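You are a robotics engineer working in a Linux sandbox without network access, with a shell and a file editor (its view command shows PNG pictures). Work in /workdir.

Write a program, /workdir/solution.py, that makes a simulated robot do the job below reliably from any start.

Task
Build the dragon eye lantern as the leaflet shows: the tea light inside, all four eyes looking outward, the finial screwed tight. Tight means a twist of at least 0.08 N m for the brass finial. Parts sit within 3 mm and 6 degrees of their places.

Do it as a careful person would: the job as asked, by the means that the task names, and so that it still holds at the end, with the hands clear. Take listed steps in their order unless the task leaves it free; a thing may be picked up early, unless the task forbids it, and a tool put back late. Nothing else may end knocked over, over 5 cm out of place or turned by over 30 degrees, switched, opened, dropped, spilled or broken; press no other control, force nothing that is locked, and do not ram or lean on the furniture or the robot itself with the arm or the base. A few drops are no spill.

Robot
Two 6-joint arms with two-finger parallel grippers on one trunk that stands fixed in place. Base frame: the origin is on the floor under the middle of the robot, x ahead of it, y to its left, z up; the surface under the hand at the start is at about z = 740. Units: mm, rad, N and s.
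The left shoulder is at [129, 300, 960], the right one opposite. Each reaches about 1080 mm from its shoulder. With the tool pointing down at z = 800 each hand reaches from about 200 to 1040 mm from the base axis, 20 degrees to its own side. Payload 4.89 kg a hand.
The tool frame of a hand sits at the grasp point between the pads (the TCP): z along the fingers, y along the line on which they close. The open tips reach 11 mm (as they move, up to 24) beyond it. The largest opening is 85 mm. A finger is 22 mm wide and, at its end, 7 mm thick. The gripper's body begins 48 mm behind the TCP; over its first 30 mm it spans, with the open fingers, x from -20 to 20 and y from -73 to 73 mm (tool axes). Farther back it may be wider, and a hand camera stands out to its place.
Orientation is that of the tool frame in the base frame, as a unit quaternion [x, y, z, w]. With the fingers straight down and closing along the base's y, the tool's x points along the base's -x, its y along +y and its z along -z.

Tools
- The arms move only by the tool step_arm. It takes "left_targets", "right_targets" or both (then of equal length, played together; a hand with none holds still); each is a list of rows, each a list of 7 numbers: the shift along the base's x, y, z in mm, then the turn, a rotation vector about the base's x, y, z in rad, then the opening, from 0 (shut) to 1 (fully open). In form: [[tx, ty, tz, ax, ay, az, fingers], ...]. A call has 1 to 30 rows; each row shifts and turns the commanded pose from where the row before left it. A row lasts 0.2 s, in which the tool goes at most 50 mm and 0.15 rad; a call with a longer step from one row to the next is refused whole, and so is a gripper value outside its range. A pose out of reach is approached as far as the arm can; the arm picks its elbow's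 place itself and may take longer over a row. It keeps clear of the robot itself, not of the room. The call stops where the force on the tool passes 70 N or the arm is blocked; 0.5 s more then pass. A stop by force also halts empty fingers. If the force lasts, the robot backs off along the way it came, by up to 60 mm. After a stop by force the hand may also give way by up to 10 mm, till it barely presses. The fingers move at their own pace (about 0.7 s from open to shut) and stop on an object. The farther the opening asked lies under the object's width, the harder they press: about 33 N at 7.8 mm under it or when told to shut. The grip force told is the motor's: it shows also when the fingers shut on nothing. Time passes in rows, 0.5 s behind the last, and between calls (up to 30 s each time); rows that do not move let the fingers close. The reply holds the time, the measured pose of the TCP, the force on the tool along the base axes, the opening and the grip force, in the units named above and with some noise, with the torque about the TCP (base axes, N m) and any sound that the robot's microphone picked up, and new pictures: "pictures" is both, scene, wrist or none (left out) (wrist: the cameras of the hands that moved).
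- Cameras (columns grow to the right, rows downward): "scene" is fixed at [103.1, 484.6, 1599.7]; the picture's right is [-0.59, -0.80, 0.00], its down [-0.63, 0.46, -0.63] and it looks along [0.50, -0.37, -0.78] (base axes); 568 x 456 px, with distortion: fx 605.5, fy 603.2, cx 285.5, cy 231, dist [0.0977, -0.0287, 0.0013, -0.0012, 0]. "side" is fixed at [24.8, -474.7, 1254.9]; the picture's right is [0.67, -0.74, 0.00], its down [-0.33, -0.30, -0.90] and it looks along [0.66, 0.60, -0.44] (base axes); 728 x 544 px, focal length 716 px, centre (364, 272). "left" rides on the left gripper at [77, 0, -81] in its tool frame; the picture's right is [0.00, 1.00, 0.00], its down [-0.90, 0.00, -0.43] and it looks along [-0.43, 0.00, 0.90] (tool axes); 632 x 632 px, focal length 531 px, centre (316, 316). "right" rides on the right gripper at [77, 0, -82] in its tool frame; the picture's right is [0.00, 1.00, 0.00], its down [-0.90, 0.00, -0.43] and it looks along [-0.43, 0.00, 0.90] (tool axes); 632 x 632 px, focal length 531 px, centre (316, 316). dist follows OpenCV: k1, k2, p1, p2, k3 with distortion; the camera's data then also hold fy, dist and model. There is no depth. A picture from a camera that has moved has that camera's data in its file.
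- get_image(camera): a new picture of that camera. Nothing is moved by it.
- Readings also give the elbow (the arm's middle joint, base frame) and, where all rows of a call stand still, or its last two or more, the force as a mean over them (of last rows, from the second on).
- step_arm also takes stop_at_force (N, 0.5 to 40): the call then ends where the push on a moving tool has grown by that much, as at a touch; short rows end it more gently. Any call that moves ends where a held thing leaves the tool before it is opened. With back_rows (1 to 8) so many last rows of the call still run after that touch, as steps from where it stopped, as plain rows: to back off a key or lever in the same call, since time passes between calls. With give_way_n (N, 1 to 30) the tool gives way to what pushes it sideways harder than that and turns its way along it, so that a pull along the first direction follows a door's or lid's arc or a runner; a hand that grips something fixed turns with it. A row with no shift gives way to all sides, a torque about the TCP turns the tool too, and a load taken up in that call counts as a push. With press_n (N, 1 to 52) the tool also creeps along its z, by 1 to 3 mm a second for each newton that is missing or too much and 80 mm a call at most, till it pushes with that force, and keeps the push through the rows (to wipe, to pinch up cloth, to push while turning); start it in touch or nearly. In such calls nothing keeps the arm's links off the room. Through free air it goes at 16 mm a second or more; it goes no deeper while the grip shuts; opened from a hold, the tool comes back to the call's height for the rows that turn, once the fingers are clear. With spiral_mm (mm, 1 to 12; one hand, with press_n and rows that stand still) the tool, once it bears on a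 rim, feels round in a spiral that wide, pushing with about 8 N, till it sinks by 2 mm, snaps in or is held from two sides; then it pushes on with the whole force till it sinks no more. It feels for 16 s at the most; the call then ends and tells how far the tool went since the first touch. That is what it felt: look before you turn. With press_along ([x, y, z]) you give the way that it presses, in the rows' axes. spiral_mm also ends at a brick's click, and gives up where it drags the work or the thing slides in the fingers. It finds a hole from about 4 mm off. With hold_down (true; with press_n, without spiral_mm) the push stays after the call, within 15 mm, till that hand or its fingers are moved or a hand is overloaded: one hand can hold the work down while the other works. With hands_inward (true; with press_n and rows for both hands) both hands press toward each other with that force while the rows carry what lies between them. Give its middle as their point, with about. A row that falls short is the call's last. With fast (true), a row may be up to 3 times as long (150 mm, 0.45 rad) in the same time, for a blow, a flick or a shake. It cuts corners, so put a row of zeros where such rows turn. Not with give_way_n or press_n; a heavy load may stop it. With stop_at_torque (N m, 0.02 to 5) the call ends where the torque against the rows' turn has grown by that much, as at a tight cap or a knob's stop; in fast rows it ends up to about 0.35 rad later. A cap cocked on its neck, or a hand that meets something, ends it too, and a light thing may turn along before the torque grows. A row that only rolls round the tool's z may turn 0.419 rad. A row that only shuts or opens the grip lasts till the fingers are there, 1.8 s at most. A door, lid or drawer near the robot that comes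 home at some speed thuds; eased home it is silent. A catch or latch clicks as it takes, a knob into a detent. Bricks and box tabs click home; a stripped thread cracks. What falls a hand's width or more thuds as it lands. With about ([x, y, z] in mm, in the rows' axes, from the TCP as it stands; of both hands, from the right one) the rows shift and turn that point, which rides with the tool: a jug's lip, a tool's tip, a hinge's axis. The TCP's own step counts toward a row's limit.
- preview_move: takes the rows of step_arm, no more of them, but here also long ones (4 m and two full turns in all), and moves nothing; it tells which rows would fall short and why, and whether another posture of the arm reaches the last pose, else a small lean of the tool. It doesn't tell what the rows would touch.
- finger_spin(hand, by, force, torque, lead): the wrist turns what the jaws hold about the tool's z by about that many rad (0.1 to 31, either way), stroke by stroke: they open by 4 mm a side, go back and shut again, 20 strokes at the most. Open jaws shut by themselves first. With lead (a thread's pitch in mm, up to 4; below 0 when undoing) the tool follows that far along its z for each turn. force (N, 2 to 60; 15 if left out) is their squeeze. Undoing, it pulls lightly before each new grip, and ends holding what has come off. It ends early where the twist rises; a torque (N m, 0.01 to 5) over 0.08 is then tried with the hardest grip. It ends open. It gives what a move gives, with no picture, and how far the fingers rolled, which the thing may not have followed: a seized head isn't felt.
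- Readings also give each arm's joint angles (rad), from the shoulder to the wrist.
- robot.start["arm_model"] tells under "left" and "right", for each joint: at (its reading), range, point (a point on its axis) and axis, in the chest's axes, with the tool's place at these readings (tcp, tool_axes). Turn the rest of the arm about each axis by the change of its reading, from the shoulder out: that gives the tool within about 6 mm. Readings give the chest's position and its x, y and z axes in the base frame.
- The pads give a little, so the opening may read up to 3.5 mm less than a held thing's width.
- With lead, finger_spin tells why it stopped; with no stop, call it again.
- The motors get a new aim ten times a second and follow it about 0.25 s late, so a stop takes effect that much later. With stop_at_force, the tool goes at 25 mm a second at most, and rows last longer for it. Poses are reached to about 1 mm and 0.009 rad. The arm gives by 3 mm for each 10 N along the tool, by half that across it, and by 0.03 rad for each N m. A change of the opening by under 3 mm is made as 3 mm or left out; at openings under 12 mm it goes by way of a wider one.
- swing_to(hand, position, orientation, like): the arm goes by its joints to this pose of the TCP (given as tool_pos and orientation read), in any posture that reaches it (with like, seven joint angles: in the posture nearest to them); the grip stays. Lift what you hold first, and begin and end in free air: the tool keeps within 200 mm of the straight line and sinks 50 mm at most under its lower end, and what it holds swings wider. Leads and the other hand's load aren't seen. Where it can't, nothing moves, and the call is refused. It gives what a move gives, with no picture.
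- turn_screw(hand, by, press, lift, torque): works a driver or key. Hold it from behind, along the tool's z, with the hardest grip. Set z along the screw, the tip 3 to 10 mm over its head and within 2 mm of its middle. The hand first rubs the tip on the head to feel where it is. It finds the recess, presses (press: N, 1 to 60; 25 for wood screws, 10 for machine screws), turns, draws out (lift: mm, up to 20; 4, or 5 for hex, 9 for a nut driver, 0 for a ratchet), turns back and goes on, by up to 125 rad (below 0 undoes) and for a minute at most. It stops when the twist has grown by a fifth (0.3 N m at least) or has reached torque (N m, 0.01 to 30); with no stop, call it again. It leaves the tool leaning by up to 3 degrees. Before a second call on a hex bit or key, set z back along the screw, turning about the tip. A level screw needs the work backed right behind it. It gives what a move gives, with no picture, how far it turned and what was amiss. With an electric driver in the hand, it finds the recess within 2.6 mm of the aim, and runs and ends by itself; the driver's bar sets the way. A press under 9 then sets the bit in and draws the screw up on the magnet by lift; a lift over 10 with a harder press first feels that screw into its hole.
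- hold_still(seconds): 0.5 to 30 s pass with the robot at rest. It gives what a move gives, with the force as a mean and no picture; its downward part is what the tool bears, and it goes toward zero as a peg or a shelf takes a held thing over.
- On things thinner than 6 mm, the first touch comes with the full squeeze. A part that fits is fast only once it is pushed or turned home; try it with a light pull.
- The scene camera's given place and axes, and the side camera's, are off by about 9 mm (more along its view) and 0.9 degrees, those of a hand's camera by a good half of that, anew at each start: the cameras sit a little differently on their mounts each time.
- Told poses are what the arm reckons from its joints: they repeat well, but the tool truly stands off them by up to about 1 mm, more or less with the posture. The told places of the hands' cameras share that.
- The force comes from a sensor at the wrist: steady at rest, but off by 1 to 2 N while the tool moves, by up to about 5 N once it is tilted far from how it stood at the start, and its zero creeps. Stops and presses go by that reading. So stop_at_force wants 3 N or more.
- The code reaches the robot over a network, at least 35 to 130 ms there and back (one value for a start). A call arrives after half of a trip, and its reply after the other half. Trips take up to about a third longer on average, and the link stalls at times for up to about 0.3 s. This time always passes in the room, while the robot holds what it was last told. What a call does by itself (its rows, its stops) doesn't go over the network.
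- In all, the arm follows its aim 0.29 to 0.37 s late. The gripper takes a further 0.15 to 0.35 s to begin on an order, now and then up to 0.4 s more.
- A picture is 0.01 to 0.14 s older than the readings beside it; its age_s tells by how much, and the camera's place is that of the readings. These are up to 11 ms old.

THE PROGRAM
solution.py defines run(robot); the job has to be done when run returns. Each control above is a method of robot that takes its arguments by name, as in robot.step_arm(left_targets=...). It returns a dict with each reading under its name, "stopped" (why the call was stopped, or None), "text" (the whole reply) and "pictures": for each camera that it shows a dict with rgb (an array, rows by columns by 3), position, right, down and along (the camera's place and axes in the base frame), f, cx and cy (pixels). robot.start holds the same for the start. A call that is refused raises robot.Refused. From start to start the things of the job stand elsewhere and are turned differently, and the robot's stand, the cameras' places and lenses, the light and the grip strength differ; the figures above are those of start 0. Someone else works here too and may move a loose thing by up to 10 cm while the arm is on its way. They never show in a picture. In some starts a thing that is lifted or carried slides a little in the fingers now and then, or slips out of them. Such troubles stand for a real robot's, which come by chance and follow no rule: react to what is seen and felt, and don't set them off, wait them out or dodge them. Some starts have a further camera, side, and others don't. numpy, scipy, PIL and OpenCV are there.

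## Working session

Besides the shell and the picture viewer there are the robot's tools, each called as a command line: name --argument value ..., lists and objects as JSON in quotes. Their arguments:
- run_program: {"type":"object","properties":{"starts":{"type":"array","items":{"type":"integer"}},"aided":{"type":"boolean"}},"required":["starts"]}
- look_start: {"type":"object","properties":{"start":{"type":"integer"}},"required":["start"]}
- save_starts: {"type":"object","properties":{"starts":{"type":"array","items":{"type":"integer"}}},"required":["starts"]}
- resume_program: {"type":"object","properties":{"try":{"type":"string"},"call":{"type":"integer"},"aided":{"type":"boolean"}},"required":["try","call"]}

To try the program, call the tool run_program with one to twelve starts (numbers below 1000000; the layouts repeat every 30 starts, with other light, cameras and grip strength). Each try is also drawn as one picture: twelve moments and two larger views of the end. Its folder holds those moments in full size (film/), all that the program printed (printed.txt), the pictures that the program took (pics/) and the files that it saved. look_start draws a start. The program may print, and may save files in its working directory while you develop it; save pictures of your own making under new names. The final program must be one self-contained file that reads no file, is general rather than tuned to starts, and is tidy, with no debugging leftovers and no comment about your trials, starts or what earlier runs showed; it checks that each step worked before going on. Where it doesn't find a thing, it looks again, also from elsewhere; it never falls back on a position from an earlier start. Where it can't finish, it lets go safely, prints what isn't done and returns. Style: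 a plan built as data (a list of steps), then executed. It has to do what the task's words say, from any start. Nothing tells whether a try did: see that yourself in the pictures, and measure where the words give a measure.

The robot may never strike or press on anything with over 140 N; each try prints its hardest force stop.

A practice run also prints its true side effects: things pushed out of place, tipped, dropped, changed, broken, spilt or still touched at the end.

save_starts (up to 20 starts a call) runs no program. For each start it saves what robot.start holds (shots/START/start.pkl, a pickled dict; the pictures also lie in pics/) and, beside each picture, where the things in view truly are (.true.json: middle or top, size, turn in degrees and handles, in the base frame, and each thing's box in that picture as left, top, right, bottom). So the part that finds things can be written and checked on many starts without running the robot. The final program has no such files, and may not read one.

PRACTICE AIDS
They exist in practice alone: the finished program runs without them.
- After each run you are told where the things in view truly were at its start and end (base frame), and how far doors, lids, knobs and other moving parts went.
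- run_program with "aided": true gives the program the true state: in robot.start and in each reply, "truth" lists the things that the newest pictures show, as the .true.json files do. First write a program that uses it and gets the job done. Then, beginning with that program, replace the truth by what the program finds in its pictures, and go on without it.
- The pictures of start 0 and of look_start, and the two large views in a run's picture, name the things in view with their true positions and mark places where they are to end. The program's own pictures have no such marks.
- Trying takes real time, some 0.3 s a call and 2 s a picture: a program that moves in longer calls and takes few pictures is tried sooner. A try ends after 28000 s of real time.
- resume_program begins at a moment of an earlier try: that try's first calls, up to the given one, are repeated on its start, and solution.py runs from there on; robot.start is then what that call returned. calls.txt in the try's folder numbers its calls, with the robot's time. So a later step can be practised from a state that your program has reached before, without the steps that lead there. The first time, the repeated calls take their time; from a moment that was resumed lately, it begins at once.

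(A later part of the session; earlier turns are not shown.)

```bash
cd /workdir && md5sum solution.py solution_046.py && ls && wc -l src/*.py && ls runs | tail -20
```

```text
9e86e178f368311b599cbe6f7e0c2c88  solution.py
9e86e178f368311b599cbe6f7e0c2c88  solution_046.py
att.py
build.sh
colours.pkl
dev_hooks.py
devfit.py
devlib.py
e1.py
ed.py
explore1.py
explore2.py
explore3.py
explore4.py
explore5.py
explore6.py
f_done
f_new.txt
f_old.txt
lg.sh
m_base.py
m_hand.py
m_post.py
m_rest.py
m_roof.py
mont.py
off.py
pics
rep.sh
runs
s1.txt
s2.txt
shots
sim.py
solution.py
solution_046.py
src
src_024
src_027
src_031
src_033
src_035
src_038
src_045
src_046
src_054
src_056
st_112.pkl
st_113.pkl
st_116.pkl
st_117.pkl
start0
summ.py
summ2.py
t.py
t2.py
t_116.py
t_a.py
t_b.py
t_cal.py
t_cal2.py
t_fin.py
t_find.py
t_host.py
t_load.py
t_plan.py
t_reach.py
t_search.py
tmp.py
tomont.py
v
x_drop.py
x_light.py
x_move.py
x_reach.py
x_res.py
x_screw.py
x_spin.py
x_undo.py
zoom.py
  226 src/a_geometry.py
  219 src/b_parts.py
  328 src/c_vision.py
  155 src/d_hand.py
  215 src/e_bench.py
  532 src/f_job.py
 1675 total
055_start112
056_start113
056_start114
056_start115
056_start116
056_start117
056_start118
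056_start119
056_start120
057_start113
058_start116
059_start117
060_start121
060_start122
060_start123
060_start124
060_start125
060_start127
060_start128
060_start129
```

```bash
cd /workdir && ls runs/060_start123 | head -30 && cat runs/060_start123/printed.txt | head -80
```

```text
calls.txt
film
film.png
log.txt
pics
printed.txt
s_0024.pkl
s_0036.pkl
s_0049.pkl
solution.py
v_000_.pkl
v_001_.pkl
v_002_.pkl
v_003_.pkl
v_004_.pkl
v_005_.pkl
v_006_.pkl
v_007_.pkl
v_008_.pkl
v_009_.pkl
v_010_.pkl
v_011_.pkl
v_012_.pkl
v_013_.pkl
v_014_.pkl
v_015_.pkl
v_016_.pkl
v_017_.pkl
v_018_.pkl
v_019_.pkl
(test drop of the tea light)
Trouble: the tea light slipped out of the fingers.
Trouble: the arm stopped: stopped in row 29 (left hand): the arm was blocked (forearm on something outside); the commanded pose is now the measured one.
Trouble: the arm stopped: stopped in row 29 (left hand): the arm was blocked (forearm on something outside); the commanded pose is now the measured one.
Trouble: the arm stopped: stopped in row 29 (left hand): the arm was blocked (forearm on something outside); the commanded pose is now the measured one.
Trouble: the arm stopped: stopped in row 29 (left hand): the arm was blocked (forearm on something outside); the commanded pose is now the measured one.
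Trouble: the arm stopped: stopped in row 29 (left hand): the arm was blocked (forearm on something outside); the commanded pose is now the measured one.
Trouble: the arm stopped: stopped in row 29 (left hand): the arm was blocked (forearm on something outside); the commanded pose is now the measured one.
Trouble: the arm stopped: stopped in row 29 (left hand): the arm was blocked (forearm on something outside); the commanded pose is now the measured one.
Not done: tea light, post, pane, roof, finial
```

```bash
cd /workdir && cat src/a_geometry.py src/b_parts.py
```

```text
"""Builds the dragon eye lantern with the left hand, guided by that hand's camera and its force sensor.

Every thing on the table has a small geometric model. It is found by its colours and then measured by fitting the
model's edges to the pictures. PLAN lists the steps of the leaflet; Builder carries them out, looks at each part
before it is taken, in the fingers and after it is fitted, and searches again for whatever was moved or has slipped.
"""
import collections
import contextlib
import functools
import itertools
from dataclasses import dataclass

import cv2
import numpy as np
from numpy.linalg import inv as inverse
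from scipy.spatial import ConvexHull, KDTree
from scipy.spatial.transform import Rotation

# ---------------------------------------------------------------- frames

X, Y, Z = np.eye(3)
QUARTER = np.pi / 2
DOWN = np.diag([-1.0, 1.0, -1.0, 1.0])


def frame(position=(0, 0, 0), turn=(0, 0, 0)):
    """A 4x4 pose from a position and a rotation vector."""
    pose = np.eye(4)
    pose[:3, :3] = cv2.Rodrigues(np.array(turn, float))[0]
    pose[:3, 3] = position
    return pose


def shift(x=0.0, y=0.0, z=0.0):
    return frame((x, y, z))


def spin(angle):
    return frame(turn=(0, 0, angle))


def tilt(angle):
    return frame(turn=(angle, 0, 0))


def pitch(angle):
    return frame(turn=(0, angle, 0))


def apply(pose, points):
    return np.asarray(points, float) @ pose[:3, :3].T + pose[:3, 3]


def turn_of(pose):
    return Rotation.from_matrix(pose[:3, :3]).as_rotvec()


def yaw_of(pose):
    return np.arctan2(pose[1, 0], pose[0, 0])


def lean_of(pose):
    return np.arccos(np.clip(pose[2, 2], -1, 1))


def at_height(pose, z):
    return shift(z=z - pose[2, 3]) @ pose


def step_between(start, end):
    """The shift and the turn, in the base's axes, that lead from one pose to another."""
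    return np.r_[end[:3, 3] - start[:3, 3], turn_of(end @ inverse(start))]


def nudged(pose, step):
    return frame(pose[:3, 3] + step[:3], turn_of(frame(turn=step[3:]) @ pose))


def turned_at(pose, point, turn):
    """The pose turned, in the base's axes, about one of its own points."""
    centre = apply(pose, point)
    return shift(*centre) @ turn @ shift(*-centre) @ pose


def unit(vectors):
    return vectors / np.maximum(np.linalg.norm(vectors, axis=-1, keepdims=True), 1e-9)


# ---------------------------------------------------------------- shapes

BARE, DARK, BROWN, WOOD, GREEN, GOLD, WHITE = range(7)


def grid(x, y, z):
    """All points with these coordinates; of three ranges, the corners of a box."""
    return np.array(list(itertools.product(x, y, z)), float)


def square(half, z, half_y=None):
    half_y = half if half_y is None else half_y
    return np.array([[half, half_y, z], [-half, half_y, z], [-half, -half_y, z], [half, -half_y, z]], float)


def circle(radius, z, count=24):
    a = np.arange(count) * 2 * np.pi / count
    return np.stack([radius * np.cos(a), radius * np.sin(a), np.full(count, float(z))], 1)


def loop(points):
    """The edges round a polygon."""
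    return np.stack([points, np.roll(points, -1, 0)], 1)


def rim(radius, z, count=24):
    """The edges of a polygon whose sides stray evenly from a circle."""
    return loop(circle(radius * (1 + (np.pi / count) ** 2 / 3), z, count))


def painted(colour, *solids):
    return [(colour, np.asarray(points, float)) for points in solids]


def four_ways(points):
    return [apply(spin(k * QUARTER), points) for k in range(4)]


def bounding_planes(points):
    """The planes of a convex body and of the box round it, each as an outward normal and an offset."""
    box = np.c_[np.r_[np.eye(3), -np.eye(3)], np.r_[-points.max(0), points.min(0)]]
    return np.unique(np.r_[ConvexHull(points).equations, box].round(4), axis=0)


class Shape:
    """What a thing fills and looks like: coloured convex solids, edges, and cones that show an outline."""

    def __init__(self, solids, edges=(), cones=()):
        self.solids, self.cones = solids, cones
        self.edges = np.concatenate([np.zeros((0, 2, 3))] + [np.reshape(e, (-1, 2, 3)) for e in edges])
        self.colours = np.array([colour for colour, _ in solids])
        self.palette = np.setdiff1d(self.colours, [BARE])
        planes = [bounding_planes(points) for _, points in solids]
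        self.planes, self.firsts = np.concatenate(planes), np.cumsum([0] + [len(p) for p in planes[:-1]])
        self.points = np.concatenate([points for _, points in solids])
        self.low, self.high = self.points.min(0), self.points.max(0)
        self.middle = (self.low + self.high) / 2
        self.radius = np.linalg.norm(self.points - self.middle, axis=1).max()

    def cloud(self):
        """Points scattered evenly through a box a little larger than the coloured solids."""
        points = np.concatenate([points for colour, points in self.solids if colour != BARE])
        scatter = (np.arange(240)[:, None] * [0.819173, 0.671044, 0.549700] + 0.5) % 1 - 0.5
        return (points.min(0) + points.max(0)) / 2 + scatter * (np.ptp(points, axis=0) + 8 + self.radius / 4)

    def wire(self):
        """Points a few millimetres apart along the edges of the solids."""
        faces = [points[face] for _, points in self.solids for face in ConvexHull(points).simplices]
        ends = np.concatenate([loop(face) for face in faces])
        wire = np.concatenate([np.linspace(a, b, int(np.linalg.norm(b - a) / 5) + 2) for a, b in ends])
        return wire[np.unique((wire / 2).round(), axis=0, return_index=True)[1]]

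    def heights(self, points):
        return points @ self.planes[:, :3].T + self.planes[:, 3]

    def distance(self, points, most):
        """A lower bound of the points' least distance from the solids, told up to most."""
        near = points[((points > self.low - most) & (points < self.high + most)).all(1)]
        return np.maximum.reduceat(self.heights(near), self.firsts, axis=1).min(initial=most)

    def cast(self, eye, points, margin=0.0):
        """For the lines from the eye to the points, at which share of its length each one enters each solid."""
        rate = (points - eye) @ self.planes[:, :3].T
        rate[np.abs(rate) < 1e-9] = 1e-9
        crossing = (margin - self.heights(eye)) / rate
        enter = np.maximum.reduceat(np.where(rate < 0, crossing, 0), self.firsts, axis=1).clip(0)
        leave = np.minimum.reduceat(np.where(rate > 0, crossing, 1), self.firsts, axis=1).clip(None, 1)
        return np.where(enter < leave, enter, np.inf)

    def hides(self, points, eye, margin):
        """Which points are hidden from the eye by the solids, grown by margin."""
        rays = eye - points
        along = np.clip(((self.middle - points) * rays).sum(1) / (rays ** 2).sum(1), 0, 1)
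        hidden = np.linalg.norm(points + along[:, None] * rays - self.middle, axis=1) < self.radius + 3
        hidden[hidden] = self.cast(eye, points[hidden], margin).min(1) < 1
        return hidden

    def swatches(self, eye, count):
        """Points on the shape and beside it, the colours that an eye sees there, and their weights."""
        points = self.cloud[:count]
        shares = self.cast(eye, 2 * points - eye)
        colours = np.where(shares.min(1) < 1, self.colours[shares.argmin(1)], BARE)
        on = colours != BARE
        points = eye + (points - eye) * np.where(on, 2 * shares.min(1), 1)[:, None]
        return points, colours, 1 / np.where(on, on.sum(), count - on.sum())

    def edges_from(self, eye):
        """The edges and the outlines of the cones, as seen from a point in the shape's frame."""
        found = [self.edges]
        for r0, z0, r1, z1 in self.cones:
            cosine = (r0 + (r1 - r0) * (eye[2] - z0) / (z1 - z0)) / max(np.hypot(*eye[:2]), 1e-6)
            if abs(cosine) < 1:
                for a in np.arctan2(eye[1], eye[0]) + np.arccos(cosine) * np.array([1, -1]):
                    c, s = np.cos(a), np.sin(a)
                    found.append([[[r0 * c, r0 * s, z0], [r1 * c, r1 * s, z1]]])
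        return np.concatenate(found)


def joined(placed):
    """One shape made of several, each with its pose; only cones that stand on the z axis keep their outline."""
    return Shape([(colour, apply(pose, points)) for shape, pose in placed for colour, points in shape.solids],
                 [apply(pose, shape.edges) for shape, pose in placed],
                 [np.add(cone, (0, pose[2, 3], 0, pose[2, 3])) for shape, pose in placed for cone in shape.cones])


def lowest(shape, pose):
    return apply(pose, shape.points)[:, 2].min()


def gap(shape, pose, other, other_pose, most):
    """The room between two shapes, told up to most; below zero where they overlap."""
    between = inverse(other_pose) @ pose
    if np.linalg.norm(apply(between, shape.middle) - other.middle) > shape.radius + other.radius + most:
        return most
    return min(other.distance(apply(between, shape.wire), most),
               shape.distance(apply(inverse(between), other.wire), most))


# ---------------------------------------------------------------- the kit (mm; z = 0 is a part's foot)

TABLE = 740.0
TABLE_FRONT = 300.0
FULL_OPENING = 85.0
JOINT_RADIUS = 65.0
PITCH = 42.0
FLOOR = 12.0
SILL = 28.0
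BOARD = 12.0
SLOT_DEPTH = 14.0
POST_LENGTH = 100.0
PANE_HEIGHT = 82.8
SKIRT = 8.0
NECK = 53.6
STUD = 65.0
THREAD = 1.0

UPRIGHT = (0,)
ROUND = [spin(k * np.pi / 12) for k in range(24)]
SQUARE = ROUND[::6]
POST_SLOTS = [shift(y=48 * (k - 1.5), z=BOARD) for k in range(4)]
PANE_LEAN = 0.052
PANE_SLOTS = [shift(y=50 * (k - 1.5), z=BOARD) @ tilt(PANE_LEAN) for k in range(4)]


def base_shape():
    corner = np.array([PITCH, PITCH, 0])
    edges = four_ways(loop(square(11.85, SILL) + corner)) + four_ways(loop(square(9.45, SILL) + corner))
    for y in (PITCH - 7.9, PITCH + 7.9):
        edges += four_ways([[-29, y, SILL - 0.3], [29, y, SILL - 0.3]])
    edges += [rim(23.1, 16)] + four_ways([[-58, 60.8, 9], [58, 60.8, 9]])
    plate = grid((-60.8, 60.8), (-60.8, 60.8), (0, 9))
    sockets = four_ways(grid((-11.85, 11.85), (-11.85, 11.85), (0, SILL)) + corner)
    sills = four_ways(grid((-PITCH, PITCH), (PITCH - 7.9, PITCH + 7.9), (0, SILL - 0.3)))
    return Shape(painted(DARK, plate, *sockets) + painted(BROWN, *sills), edges)


def light_shape():
    body, flame = np.r_[circle(19, 0), circle(19, 22)], np.r_[circle(3, 22, 8), circle(4.4, 31, 8), [[0, 0, 43]]]
    return Shape(painted(WHITE, body) + painted(GOLD, flame), [rim(19, 22), rim(19, 0)], [(19, 0, 19, 22)])


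def post_shape():
    """A square core with a bar at each corner, chamfered at both ends."""
    bar = [square(half, z) + [5.12, 5.12, 0] for half, z in ((2, 0), (2.85, 1.7), (2.85, 98.3), (2, POST_LENGTH))]
    edges = [[[x, y, 1.7], [x, y, 98.3]] for x, y in ((7.97, 7.97), (7.97, 2.27), (2.27, 7.97))]
    edges += [[level[0], level[k]] for level in bar for k in (1, 3)]
    edges += [[[4, -2.2, z], [4, 2.2, z]] for z in (0, POST_LENGTH)]
    core = grid((-4, 4), (-4, 4), (0, POST_LENGTH))
    return Shape(painted(BROWN, *four_ways(np.concatenate(bar)), core), four_ways(edges))


def eye_ring(half_width, half_height, depth):
    return circle(1, 0, 16)[:, [0, 2, 1]] * [half_width, 0, half_height] + [0, -depth, PANE_HEIGHT / 2]


def pane_shape():
    """A plate with tapered ends; its eye looks along -y."""
    levels = [square(35.85, 0, 1.0), square(37.3, 3, 1.96),
              square(37.3, PANE_HEIGHT - 3, 1.96), square(35.85, PANE_HEIGHT, 1.0)]
    edges = [np.stack(pair, 1) for pair in zip(levels, levels[1:])]
    edges += [loop(levels[0]), loop(levels[1])[1::2], loop(levels[2])[1::2], loop(levels[3])]
    eye = np.r_[eye_ring(28, 17.5, 2), eye_ring(26, 15, 6.5)]
    return Shape(painted(GREEN, np.concatenate(levels)) + painted(GOLD, eye), edges)


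def roof_shape():
    eave, crown = square(57.1, 10.8), square(12.3, 35.5)
    solids = (painted(DARK, np.r_[square(56, 0), square(57.1, SKIRT), eave, crown])
              + painted(BROWN, np.r_[circle(11.9, 35), circle(11.9, NECK)])
              + painted(GOLD, np.r_[circle(3, NECK, 8), circle(3, STUD, 8)]))
    cones = [(11.9, 35.5, 11.9, NECK), (3, 54, 3, 64)]
    return Shape(solids, [loop(eave), np.stack([eave, crown], 1), rim(11.9, NECK)], cones)


def finial_shape():
    solids = painted(GOLD, np.r_[circle(13.4, 4.8), circle(13.4, 12.5), circle(2.85, 24)],
                     np.r_[circle(8.7, 0), circle(8.7, 4.8)], np.r_[circle(2.85, 24, 8), circle(0.9, 30.8, 8)])
    cones = [(8.7, 0, 8.7, 4.8), (13.5, 4.8, 13.5, 13), (13.3, 13, 2.85, 24), (2.85, 24, 0.9, 30.8)]
    return Shape(solids, [rim(3.2, 0, 12), rim(8.7, 0), rim(13.5, 4.8), rim(13.6, 13)], cones)


def holder_shape(half_width, half_length, blocks):
    """A board with blocks on it, each given by its middle and its half sides."""
    tops = [square(a, BOARD + SLOT_DEPTH, b) + [x, y, 0] for x, y, a, b in blocks]
    tops.append(square(half_width, 10.5, half_length))
    return Shape(painted(WOOD, *(np.r_[top, top * [1, 1, 0]] for top in tops)), [loop(top) for top in tops])


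def leaflet_shape():
    """A sheet on a stand, known by its lowest drawings; it faces -y and its lower edge is the x axis."""
    slope = tilt(1.05)
    sheet = apply(slope, grid((-212, 212), (0, 297), (0,)))
    drawings = [(DARK, (107, 199), (17, 109)), (DARK, (18, 84), (76, 98)), (GREEN, (22, 80), (45, 72)),
                (BROWN, (20, 84), (26, 42)), (DARK, (-172, -130), (72, 92)), (GREEN, (-175, -130), (35, 64))]
    lines = [[[x, 7, 0], [x, 272, 0]] for x in (-202, -101, 0, 102)] + [[[-212, y, 0], [212, y, 0]] for y in (-2, 139)]
    lines = np.r_[lines, loop(square(46, 0) + [153, 63, 0])] + [0, 0, 0.5]
    return Shape([(colour, apply(slope, grid(x, y, (0, 0.5)))) for colour, x, y in drawings]
                 + painted(BARE, np.r_[sheet, sheet * [1, 1, 0]]), [apply(slope, lines)])


def tip_reach(opening):
    """How far the finger tips stand beyond the TCP."""
    return 24.5 - 13.5 * (opening / FULL_OPENING) ** 3


@functools.lru_cache(None)
def hand_shape(opening, fingers_only=False):
    tip, inner = tip_reach(opening), opening / 2
    finger = [grid((-11, 11), (inner, inner + 7), (tip - 38, tip)),
              grid((-7.5, 7.5), (inner + 6, inner + 13.5), (tip - 38, tip - 4.5)),
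              np.r_[grid((-20, 20), (inner + 1, inner + 34), (tip - 41,)),
                    grid((-20, 20), (10, 65 + opening / 7.5), (-68, -95))]]
    fingers = finger + [solid * [1, -1, 1] for solid in finger]
    body = [grid((-20, 20), (-25, 25), (-48, -80)), np.r_[circle(41, -76, 12), circle(41, -230, 12)],
            grid((-56, 100), (-17, 17), (-120, -80))]
    return Shape(painted(DARK, *(fingers if fingers_only else fingers + body)))


@dataclass
class Grip:
    """The tool's pose in a part's frame, and whether the part can be fitted when held so."""
    tool: np.ndarray
    width: float
    cost: float
    fits: bool


def grips(height, depth, width, leans, yaws=(0,), cost=0.0, fits=True):
    """Grips round a point on a part's axis, with the tips up to depth beyond it."""
    def tool(yaw, lean):
        beyond = depth * (1 - 0.6 * abs(np.sin(lean)))
        return shift(z=height) @ spin(yaw) @ DOWN @ pitch(lean) @ shift(z=beyond - tip_reach(width))

    return [Grip(tool(yaw, lean), width, cost + 8 * abs(lean), fits)
            for lean in sorted({sign * lean for lean in leans for sign in (1, -1)}) for yaw in yaws]


@dataclass(eq=False)
class Kind:
    """A kind of thing.

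    likes: the turns that leave it looking the same; tilts: the ways it can lie; leans: the ways it can rest against
    something; slots: where it carries parts.
    """
    name: str
    shape: Shape
    likes: list
    grips: list = ()
    tilts: tuple = UPRIGHT
    leans: tuple = ()
    squeeze: float = 9.0
    carries: "Kind" = None
    slots: list = ()

    @functools.cache
    def rests(self, tilts):
        """The distinct poses in which it touches the table with these tilts, with its middle over the origin."""
        poses = []
        for angle, turn in itertools.product(tilts, ROUND):
            pose = turn @ tilt(angle)
            pose = shift(*-apply(pose, self.shape.middle)[:2], TABLE - lowest(self.shape, pose)) @ pose
            if not any(np.allclose((pose @ like)[:3, :3], known[:3, :3], atol=1e-3)
                       for like in self.likes for known in poses):
                poses.append(pose)
        return poses


PROPPED = (0, 0.55, -0.55, 1.1, -1.1)
LEANS = (0.3, 0.55, 0.78, 0.96)
ANY_LEAN = (*LEANS, 1.25, QUARTER, 1.9)
ACROSS_POST = [grip for height in (50, 70, 88) for depth in (14, 6)
               for grip in grips(height, depth, 16, (QUARTER,), cost=(height - depth) / 20, fits=False)]
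BASE = Kind("base", base_shape(), SQUARE)
LIGHT = Kind("tea light", light_shape(), ROUND, grips(11, 5, 38, (0,)) + grips(16, 4, 38, (0,), cost=3)
             + grips(11, 9, 38, ANY_LEAN, fits=False), (0, QUARTER, 2.3), squeeze=4.5)
POST = Kind("post", post_shape(), SQUARE + [shift(z=POST_LENGTH) @ DOWN @ like for like in SQUARE],
            grips(78, 14, 16, (0, *LEANS)) + ACROSS_POST, (0, QUARTER), PROPPED)
PANE = Kind("pane", pane_shape(), [np.eye(4), shift(z=PANE_HEIGHT) @ DOWN],
            grips(72, 8, 4, (0, 0.3), (0, np.pi)) + grips(66, 14, 74.6, LEANS[1:], (QUARTER, -QUARTER), cost=4)
            + grips(PANE_HEIGHT / 2, 14, 74.6, (QUARTER,), (QUARTER, -QUARTER), fits=False),
            (QUARTER, -QUARTER), PROPPED)
ROOF = Kind("roof", roof_shape(), SQUARE, grips(44.5, 7.5, 24, (0,)) + grips(44.5, 7.5, 24, (0,), (0.52, 1.05), cost=2)
            + grips(45, 7.5, 24, LEANS[:1], (0, 0.52, 1.05), cost=3)
            + grips(45, 7.5, 24, LEANS[1:2], (0, 0.52, 1.05), fits=False), leans=(0.55,))
FINIAL = Kind("finial", finial_shape(), ROUND, grips(9, 7, 27, (0,)) + grips(9, 16, 27, ANY_LEAN[2:], fits=False)
              + grips(9, 7, 27, ANY_LEAN, cost=4, fits=False), (0, QUARTER, 2.17), leans=(0.9,))
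POST_HOLDER = Kind("post holder", holder_shape(23, 95, [(0, slot[1, 3], 12.05, 12.05) for slot in POST_SLOTS]),
                   SQUARE[::2], carries=POST, slots=POST_SLOTS)
PANE_HOLDER = Kind("pane holder", holder_shape(46.1, 100, [(x, slot[1, 3] + y, 7.7, 2.15) for slot in PANE_SLOTS
                                                           for x in (-28.1, 28.1) for y in (-5.25, 5.25)]),
                   SQUARE[:1], carries=PANE, slots=PANE_SLOTS)
LEAFLET = Kind("leaflet", leaflet_shape(), SQUARE[:1])


class Thing:
    """One thing on the table. A part in a holder or in the base has that as its host, and a seat in its frame."""

    def __init__(self, kind, pose, host=None, seat=None):
        self.kind, self.shape, self.pose, self.host, self.seat = kind, kind.shape, pose, host, seat
        self.lost, self.vain_searches = False, 0

    @property
    def middle(self):
        return apply(self.pose, self.shape.middle)

    @property
    def off_seat(self):
        return (self.pose - self.host.pose @ self.seat)[:3, 3]

    @property
    def astray(self):
        """Whether a post hangs askew in its socket, or a pane or the roof is stuck above or beside its seat."""
        if self.host and self.kind is POST:
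            return lean_of(self.pose) > 0.12
        return bool(self.host) and self.kind in (PANE, ROOF) and np.linalg.norm(self.off_seat) > 4
```

```bash
cd /workdir && cat src/d_hand.py src/e_bench.py
```

```text
# ---------------------------------------------------------------- hands

STILL = np.zeros(6)


def pointing_down(position, yaw, lean=0.0):
    """The tool's pose with its camera behind it, seen in the direction yaw."""
    return shift(*position) @ spin(yaw) @ DOWN @ pitch(lean)


class Trouble(Exception):
    """Something did not go as planned."""


class Hand:
    """One arm with its gripper and its camera."""

    WRIST_TO_TCP, WRIST_LINK, WRIST_OFFSET, FOREARM_OFFSET = 242.0, 100.0, 134.0, 127.0
    FOLD, SPAN, ROLL, NEAR_TRUNK = 172.0, 805.0, 2.85, 330.0

    def __init__(self, robot, side):
        self.robot, self.side, self.sign = robot, side, 1 if side == "left" else -1
        self.read(robot.start)
        self.grip = FULL_OPENING
        self.aim, self.settled, self.cleared = self.pose.copy(), 1, {}
        model, chest = robot.start["arm_model"][side], np.transpose(robot.start["chest axes"])
        self.shoulder = robot.start["chest position"] + chest @ model["point"][0]
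        tool = frame(self.pose[:3, 3], Rotation.from_matrix(chest @ np.transpose(model["tool_axes"])).as_rotvec())
        self.mount = inverse(tool) @ camera_pose(robot.start["pictures"][side])
        self.mount_error = np.eye(4)
        self.grey = View(self, robot.start["pictures"][side]).table_grey()

    def call(self, control, **arguments):
        try:
            return getattr(self.robot, control)(**arguments)
        except self.robot.Refused as refusal:
            raise Trouble(f"{control} was refused: {refusal}") from refusal

    def read(self, reply):
        turn = Rotation.from_quat(reply[self.side + "_orientation"]).as_rotvec()
        self.pose = frame(reply[self.side + "_tool_pos"], turn)
        self.moment = np.array(reply[self.side + "_moment"])
        self.opening = reply[self.side + "_opening"]
        self.pinch = reply[self.side + "_gripper_force"]
        return reply

    def wrist(self, position, direction):
        """The tool's pose with the last joint at zero, the places of the wrist's joints, and the arm plane's normal."""
        centre = position - self.WRIST_TO_TCP * direction
        x, y, _ = centre - self.shoulder
        heading = np.arctan2(y, x) + self.sign * np.arcsin(min(self.WRIST_OFFSET / np.hypot(x, y), 1))
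        across = np.array([-np.sin(heading), np.cos(heading), 0])
        link = unit(np.cross(direction, across))
        knuckle = centre - self.WRIST_LINK * link
        pose = shift(*position)
        pose[:3, :3] = np.stack([-link, np.cross(link, direction), direction], 1)
        return pose, np.array([centre, knuckle, knuckle + self.sign * self.FOREARM_OFFSET * across]), across

    def roll(self, tool):
        return yaw_of(inverse(self.wrist(tool[:3, 3], tool[:3, 2])[0]) @ tool)

    def reaches(self, tool):
        _, joints, across = self.wrist(tool[:3, 3], tool[:3, 2])
        arm = joints[1] - self.shoulder + self.sign * self.WRIST_OFFSET * across
        return (self.FOLD < np.linalg.norm(arm) < self.SPAN and np.cross(arm, across)[2] > 120
                and joints[:, 0].min() > 170 and abs(across @ tool[:3, 2]) < 0.9 and abs(self.roll(tool)) < self.ROLL)

    def path(self, start, end, pace):
        """Poses a row apart on a straight line, along which the last joint turns evenly and so stays in its range."""
        ends = [np.r_[pose[:3, 3], pose[:3, 2], self.roll(pose)] for pose in (start, end)]
        count = int(np.linalg.norm(end[:3, 3] - start[:3, 3]) / pace) + 1
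        while True:
            poses = [self.wrist(row[:3], unit(row[3:6]))[0] @ spin(row[6]) for row in np.linspace(*ends, count + 1)]
            turn = max(np.linalg.norm(step_between(a, b)[3:]) for a, b in zip(poses, poses[1:]))
            if turn < 0.145:
                return poses
            count = int(count * turn / 0.14) + 1

    def rows(self, steps):
        return {self.side + "_targets": [[*map(float, step), self.grip / FULL_OPENING] for step in steps]}

    def clears_robot(self, *poses):
        """Whether the arm can go through these poses without meeting the robot, which is asked if they are near it."""
        joints = np.concatenate([self.wrist(pose[:3, 3], pose[:3, 2])[1] for pose in poses])
        posture = tuple(np.round(joints / 4).flat)
        if joints[:, 0].min() < self.NEAR_TRUNK and posture not in self.cleared:
            way = [*self.path(self.aim, poses[0], 150)[:-1:4], *poses]
            reply = self.call("preview_move", **self.rows([step_between(a, b) for a, b in zip(way, way[1:])]))
            self.cleared[posture] = "fall short" not in reply["text"]
        return self.cleared.get(posture, True)

    def play(self, steps, **options):
        """Plays rows of shifts and turns; tells why they were stopped, if so."""
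        for first in range(0, len(steps), 30):
            reply = self.read(self.call("step_arm", **self.rows(steps[first:first + 30]), **options))
            stopped = "a pose is out of reach" if "out of reach" in reply["text"] else reply["stopped"]
            if stopped:
                self.aim, self.settled = self.pose.copy(), 0
                return stopped
        self.aim = functools.reduce(nudged, steps, self.aim)
        return None

    def steps_through(self, legs):
        """The rows for a way given as poses, each with the pace at which to go there."""
        starts = [self.aim] + [end for end, _ in legs]
        paths = [self.path(start, end, pace) for start, (end, pace) in zip(starts, legs)]
        return [step_between(a, b) for poses in paths for a, b in zip(poses, poses[1:])]

    def move(self, *targets, pace=40.0):
        """Moves through free air. The commanded pose is not told, so it is averaged from where the tool settles."""
        stopped = self.play(self.steps_through([(target, pace) for target in targets]) + [STILL])
        if not stopped:
            self.settled += 1
            self.aim = nudged(self.aim, step_between(self.aim, self.pose) / min(self.settled, 5))
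        return stopped

    def home_in(self, target, point):
        """Comes down the last few millimetres to a pose, steering a point that rides with the tool by the readings."""
        stopped = self.move(shift(z=4.5) @ target, pace=3)
        for gain in 1.0, 0.6, 0.5:
            miss = apply(target, point) - apply(self.pose, point)
            stopped = stopped or self.play([np.r_[gain * miss[:2], -1.5, 0, 0, 0], STILL])
        return stopped

    def feel(self, legs, force):
        """Moves till the tool meets something."""
        return self.play(self.steps_through(legs), stop_at_force=force)

    def set_grip(self, width):
        self.grip = float(np.clip(width, 0, FULL_OPENING))
        self.play([STILL, STILL])

    def twist(self, angle):
        """Turns clockwise about the vertical; tells the torque against that, as a mean of a few readings."""
        torques = []
        for step in np.r_[0, 0, 0, -angle * Z], STILL, STILL, STILL, STILL:
            self.play([step])
            torques.append(self.moment[2])
        return np.mean(torques[1:])

    def spin_on(self, angle, torque):
        """Turns a screw down, stroke by stroke; tells why that ended early, if so."""
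        reply = self.read(self.call("finger_spin", hand=self.side, by=angle, force=15, torque=torque, lead=THREAD))
        self.aim, self.settled, self.grip = self.pose.copy(), 0, self.opening
        return reply["stopped"]

    def look(self):
        return View(self, self.call("get_image", camera=self.side)["pictures"][self.side])

    def aimed_at(self, point, yaw, distance, lean=0.0):
        """The tool's pose that puts a point in the middle of the picture."""
        pose = pointing_down((0, 0, 0), yaw, lean)
        return shift(*(point - apply(pose @ self.mount, (0, 0, distance)))) @ pose


# ---------------------------------------------------------------- what is known about the table

CELLS = grid(range(350, 950, 10), range(-400, 640, 10), (TABLE,))
PLACES = grid(range(380, 1100, 98), range(-380, 640, 98), (0,))
AROUND = grid((-98, 0, 98), (-98, 0, 98), (0,))
RISES = {PANE: (0, 6, 12, 20, 30), ROOF: (0, 4, 8), FINIAL: (0, 2.5, 5, 7.5)}


class Bench:
    """The things on the table, the wall at its left, and which cells are bare (-1) or under something unknown (1)."""

    def __init__(self):
        self.things = []
        self.clutter = np.zeros(len(CELLS), int)
        self.wall = 720.0

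    def add(self, kind):
        """A thing that is still to be found, with the parts that it carries."""
        thing = Thing(kind, shift(600, 150, TABLE))
        self.things += [thing] + [Thing(kind.carries, thing.pose @ slot, thing, slot) for slot in kind.slots]
        thing.lost = True
        return thing

    def first(self, kind):
        return next(thing for thing in self.things if thing.kind is kind)

    def riders(self, host):
        return [thing for thing in self.things if thing.host is host]

    def others(self, *apart):
        """The things whose places are known, apart from these."""
        return [thing for thing in self.things
                if thing not in apart and not thing.lost and not (thing.host and thing.host.lost)]

    def whole(self, thing):
        """The shape of a thing together with what sits in it."""
        return joined([(t.shape, inverse(thing.pose) @ t.pose) for t in [thing] + self.riders(thing)])

    def move(self, thing, pose):
        change = pose @ inverse(thing.pose)
        for moved in [thing] + self.riders(thing):
            moved.pose = change @ moved.pose

    def fit(self, thing, views):
        """Fits a thing to the views from where it is believed to be, and corrects that if it suits."""
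        if thing.host:
            fit = self.fit_seated(thing, views, thing.host, thing.seat)
        elif lean_of(thing.pose) < 1e-6:
            fit = self.fit_standing(thing, views)
        else:
            fit = best_fit(views, thing.shape, [thing.pose], LOOSE, self.others(thing))
        if fit.good:
            self.move(thing, fit.pose)
        return fit

    def fit_standing(self, thing, views):
        """Fits a thing that stands on the table; where that is not convincing, it may have been shifted."""
        start, riders = at_height(thing.pose, TABLE), self.riders(thing)
        fit = best_fit(views, thing.shape, [start], LEVEL, self.others(thing))
        if fit.good and fit.support > 0.7:
            return fit
        whole, others = self.whole(thing), self.others(thing, *riders)
        if riders:
            with_riders = best_fit(views, whole, [start], LEVEL, others)
            fit = fit.or_better(with_riders) if fit.good else with_riders
        if fit.seen:
            nearby = search(views, whole, [start @ spin(turn) for turn in (0, 0.2, -0.2)], AROUND, others)
            shifted = best_fit(views, whole, [pose for _, pose in nearby[:3]], LEVEL, others)
            if shifted.good and shifted.support > max(fit.support + 0.12, 0.6):
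                return shifted
        return fit

    def fit_seated(self, part, views, host, seat):
        """Fits a part in a seat, where it may lean, be shifted or stand too high."""
        leans = (0, -PANE_LEAN, -2 * PANE_LEAN) if host.kind is PANE_HOLDER else (0,)
        rises = RISES.get(part.kind, (0,)) if host.kind is BASE else (0,)
        starts = [host.pose @ seat @ tilt(lean) @ shift(z=rise) for lean in leans for rise in rises]
        if host.kind is PANE_HOLDER:
            offset = views[0].foot_offset(starts[0], [])
            slides = (0, 6, -6, 12, -12, 18, -18) if part.lost else (offset * (abs(offset) < 6),)
            starts = [start @ shift(x=slide) for slide in slides for start in starts]
        if part.kind is POST and part.lost:
            starts += [starts[0] @ turn @ shift(y=1.2, z=1) @ tilt(0.17) @ inverse(turn) for turn in ROUND[::3]]
        return best_fit(views, part.shape, starts, SEATED, self.others(part))

    def candidates(self, thing, views, places, tumbled=False):
        """Scores and poses at which the thing may be, by its colours."""
        rests = thing.kind.rests(thing.kind.tilts + thing.kind.leans if tumbled else UPRIGHT)
        if self.riders(thing):
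            rests = [rest @ like for rest in rests for like in thing.kind.likes]
        return search(views, self.whole(thing), rests, places, self.others(thing), tumbled)

    def vacant(self, host, seats):
        taken = [thing.seat for thing in self.riders(host)]
        return [seat for seat in seats if not any(seat is other for other in taken)]

    def spot_seated(self, part, views, berths, bar):
        """Searches the views for a lost part in the berths, each a host and a seat; if astray, it counts as loose."""
        fits = [(self.fit_seated(part, views, host, seat), host, seat) for host, seat in berths]
        for fit, host, seat in sorted(fits, key=lambda found: -found[0].merit)[:1]:
            if fit.good and fit.merit > bar:
                part.pose, part.host, part.seat, part.lost = fit.pose, host, seat, False
                if part.astray:
                    part.host = part.seat = None
        return not part.lost

    def hovers(self, thing, pose, room):
        """Whether a thing at this pose keeps this much room from the table and from all other things."""
        return (lowest(thing.shape, pose) > TABLE + room
                and all(gap(thing.shape, pose, other.shape, other.pose, room) >= room for other in self.others(thing)))

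    def landed(self, thing, pose):
        while self.hovers(thing, pose, 1):
            pose = shift(z=-2) @ pose
        return pose

    def guesses(self, thing, views, places, tumbled):
        """Sets of poses at which a lost thing may be: upright, below its last pose, on its side, or on something."""
        def likely(height, lying):
            return [pose for score, pose in self.candidates(thing, views, places + height * Z, lying) if score > 0.3]

        yield likely(0, False)[:4], LEVEL
        if tumbled:
            asides = grid((0, -8, 8), (0, -8, 8), (0,))
            yield [self.landed(thing, shift(*aside) @ thing.pose) for aside in asides], LOOSE
            poses, centre = likely(0, True), thing.shape.points.mean(0)
            yield poses, LOOSE
            rests = thing.kind.rests(thing.kind.tilts + thing.kind.leans)
            yield [shift(*apply(pose - rest, centre)[:2]) @ rest for pose in poses[:1] for rest in rests], LOOSE
            for height in SILL, (SILL + EAVES) / 2, EAVES:
                yield likely(height, True), LOOSE

    def spot(self, thing, views, places, bar=0.0, tumbled=False):
        """Searches the views for a lost thing near the places; the merit of its fit has to reach the bar."""
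        best, wide = Fit(thing.pose), FAR[1:] if thing.kind is LEAFLET else WIDE
        for starts, slack in self.guesses(thing, views, places, tumbled):
            if starts:
                fit = best_fit(views, self.whole(thing), starts, np.multiply(slack, 2), self.others(thing), wide=wide)
                rests = lowest(thing.shape, fit.pose) > TABLE - 4 and not self.hovers(thing, fit.pose, 6)
                if fit.good and fit.merit > best.merit + 0.08 and rests:
                    best = fit
            if best.edges > 0.8:
                break
        if best.good and best.merit > bar:
            self.move(thing, best.pose)
            thing.lost = False
            for each in [thing] + self.riders(thing):
                self.fit(each, views)
        return not thing.lost

    def note_clutter(self, views):
        for view in views:
            seen = np.flatnonzero(view.shows(CELLS, []))
            x, y = view.project(CELLS[seen]).astype(int).T
            bare = cv2.morphologyEx(view.colours[BARE].astype(np.uint8), cv2.MORPH_CLOSE, np.ones((9, 9), np.uint8))
            self.clutter[seen] = np.where(view.open_pixels(self.others())[y, x], np.where(bare[y, x], -1, 1),
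                                          np.minimum(self.clutter[seen], 0))

    def note_wall(self, views):
        """The wall stands just beyond the table's left edge, which is the first long line that the views show there."""
        for y in range(560, 712, 2):
            line, contrasts = grid(range(420, 900, 10), (y,), (TABLE,)), []
            for view in views:
                points = line[view.shows(line, [])]
                pixels = view.project(points)
                if len(points):
                    contrasts += list(view.find_edges(pixels, unit(view.project(points + Y) - pixels), 2)[1])
            if len(contrasts) <= 12 or np.percentile(contrasts, 40) > 14:
                break
        self.wall = y + 8

    def free_spots(self, part):
        """A few places on the bare table with the most room for a part, far from each other."""
        def apart(cells, point):
            return np.linalg.norm(cells[:, :2] - point[:2], axis=1)

        taken = [CELLS[self.clutter != -1]] + [apply(t.pose, t.shape.wire[::4]) for t in self.others(part)]
        taken += [CELLS[apart(CELLS, t.middle) < t.shape.radius + 60] for t in self.things if t.lost]
        x, y, _ = CELLS.T
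        cells = CELLS[(x > 370 + part.shape.radius) & (apart(CELLS, (130, 300)) < 680)
                      & (y > -180) & (y < self.wall - 130)]
        room = KDTree(np.concatenate(taken)[:, :2]).query(cells[:, :2])[0] - apart(part.shape.points, (0, 0)).max()
        spots = []
        while len(spots) < 4 and room.max() > 10:
            spots.append(cells[np.argmax(np.minimum(room, 90) - apart(cells, (550, 250)) / 20)] * (1, 1, 0))
            room[apart(cells, spots[-1]) < 90] = 0
        return spots

    def room(self, hand, tool, opening, part, held=None):
        """The least distance of the hand, its wrist and a part held in it from everything else."""
        joints, shape = hand.wrist(tool[:3, 3], tool[:3, 2])[1], hand_shape(round(opening))
        leftmost = max(joints[:, 1].max() + JOINT_RADIUS, apply(tool, shape.points)[:, 1].max())
        room = min(25, joints[:, 2].min() - JOINT_RADIUS - TABLE, self.wall - leftmost)
        for thing in self.others(part):
            from_joints = thing.shape.distance(apply(inverse(thing.pose), joints), JOINT_RADIUS + 25) - JOINT_RADIUS
            room = min(gap(shape, tool, thing.shape, thing.pose, room), from_joints)
            if held is not None:
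                room = gap(part.shape, tool @ held, thing.shape, thing.pose, room)
            if room < 0:
                break
        return room

    def strain(self, hand, tool, opening, part):
        """How awkward a pose of the hand is; infinite where it is out of reach or too tight."""
        way_down = shift(z=130) @ tool, shift(z=-3) @ tool
        if tool[2, 2] > -0.5 or abs(tool[2, 1]) > 0.75 or not all(map(hand.reaches, way_down)):
            return np.inf
        room = self.room(hand, tool, opening, part)
        if room < 1 or not hand.clears_robot(*way_down):
            return np.inf
        unknown = np.concatenate([CELLS[self.clutter == 1] + height * Z for height in (8, 30, 55)])
        unknown = max(hand_shape(round(opening)).distance(apply(inverse(tool), unknown), 25), 0)
        return 12 / (room + 1) + 6 / (unknown + 1) + 0.3 * abs(hand.roll(tool)) + 5 * abs(tool[2, 1])
```

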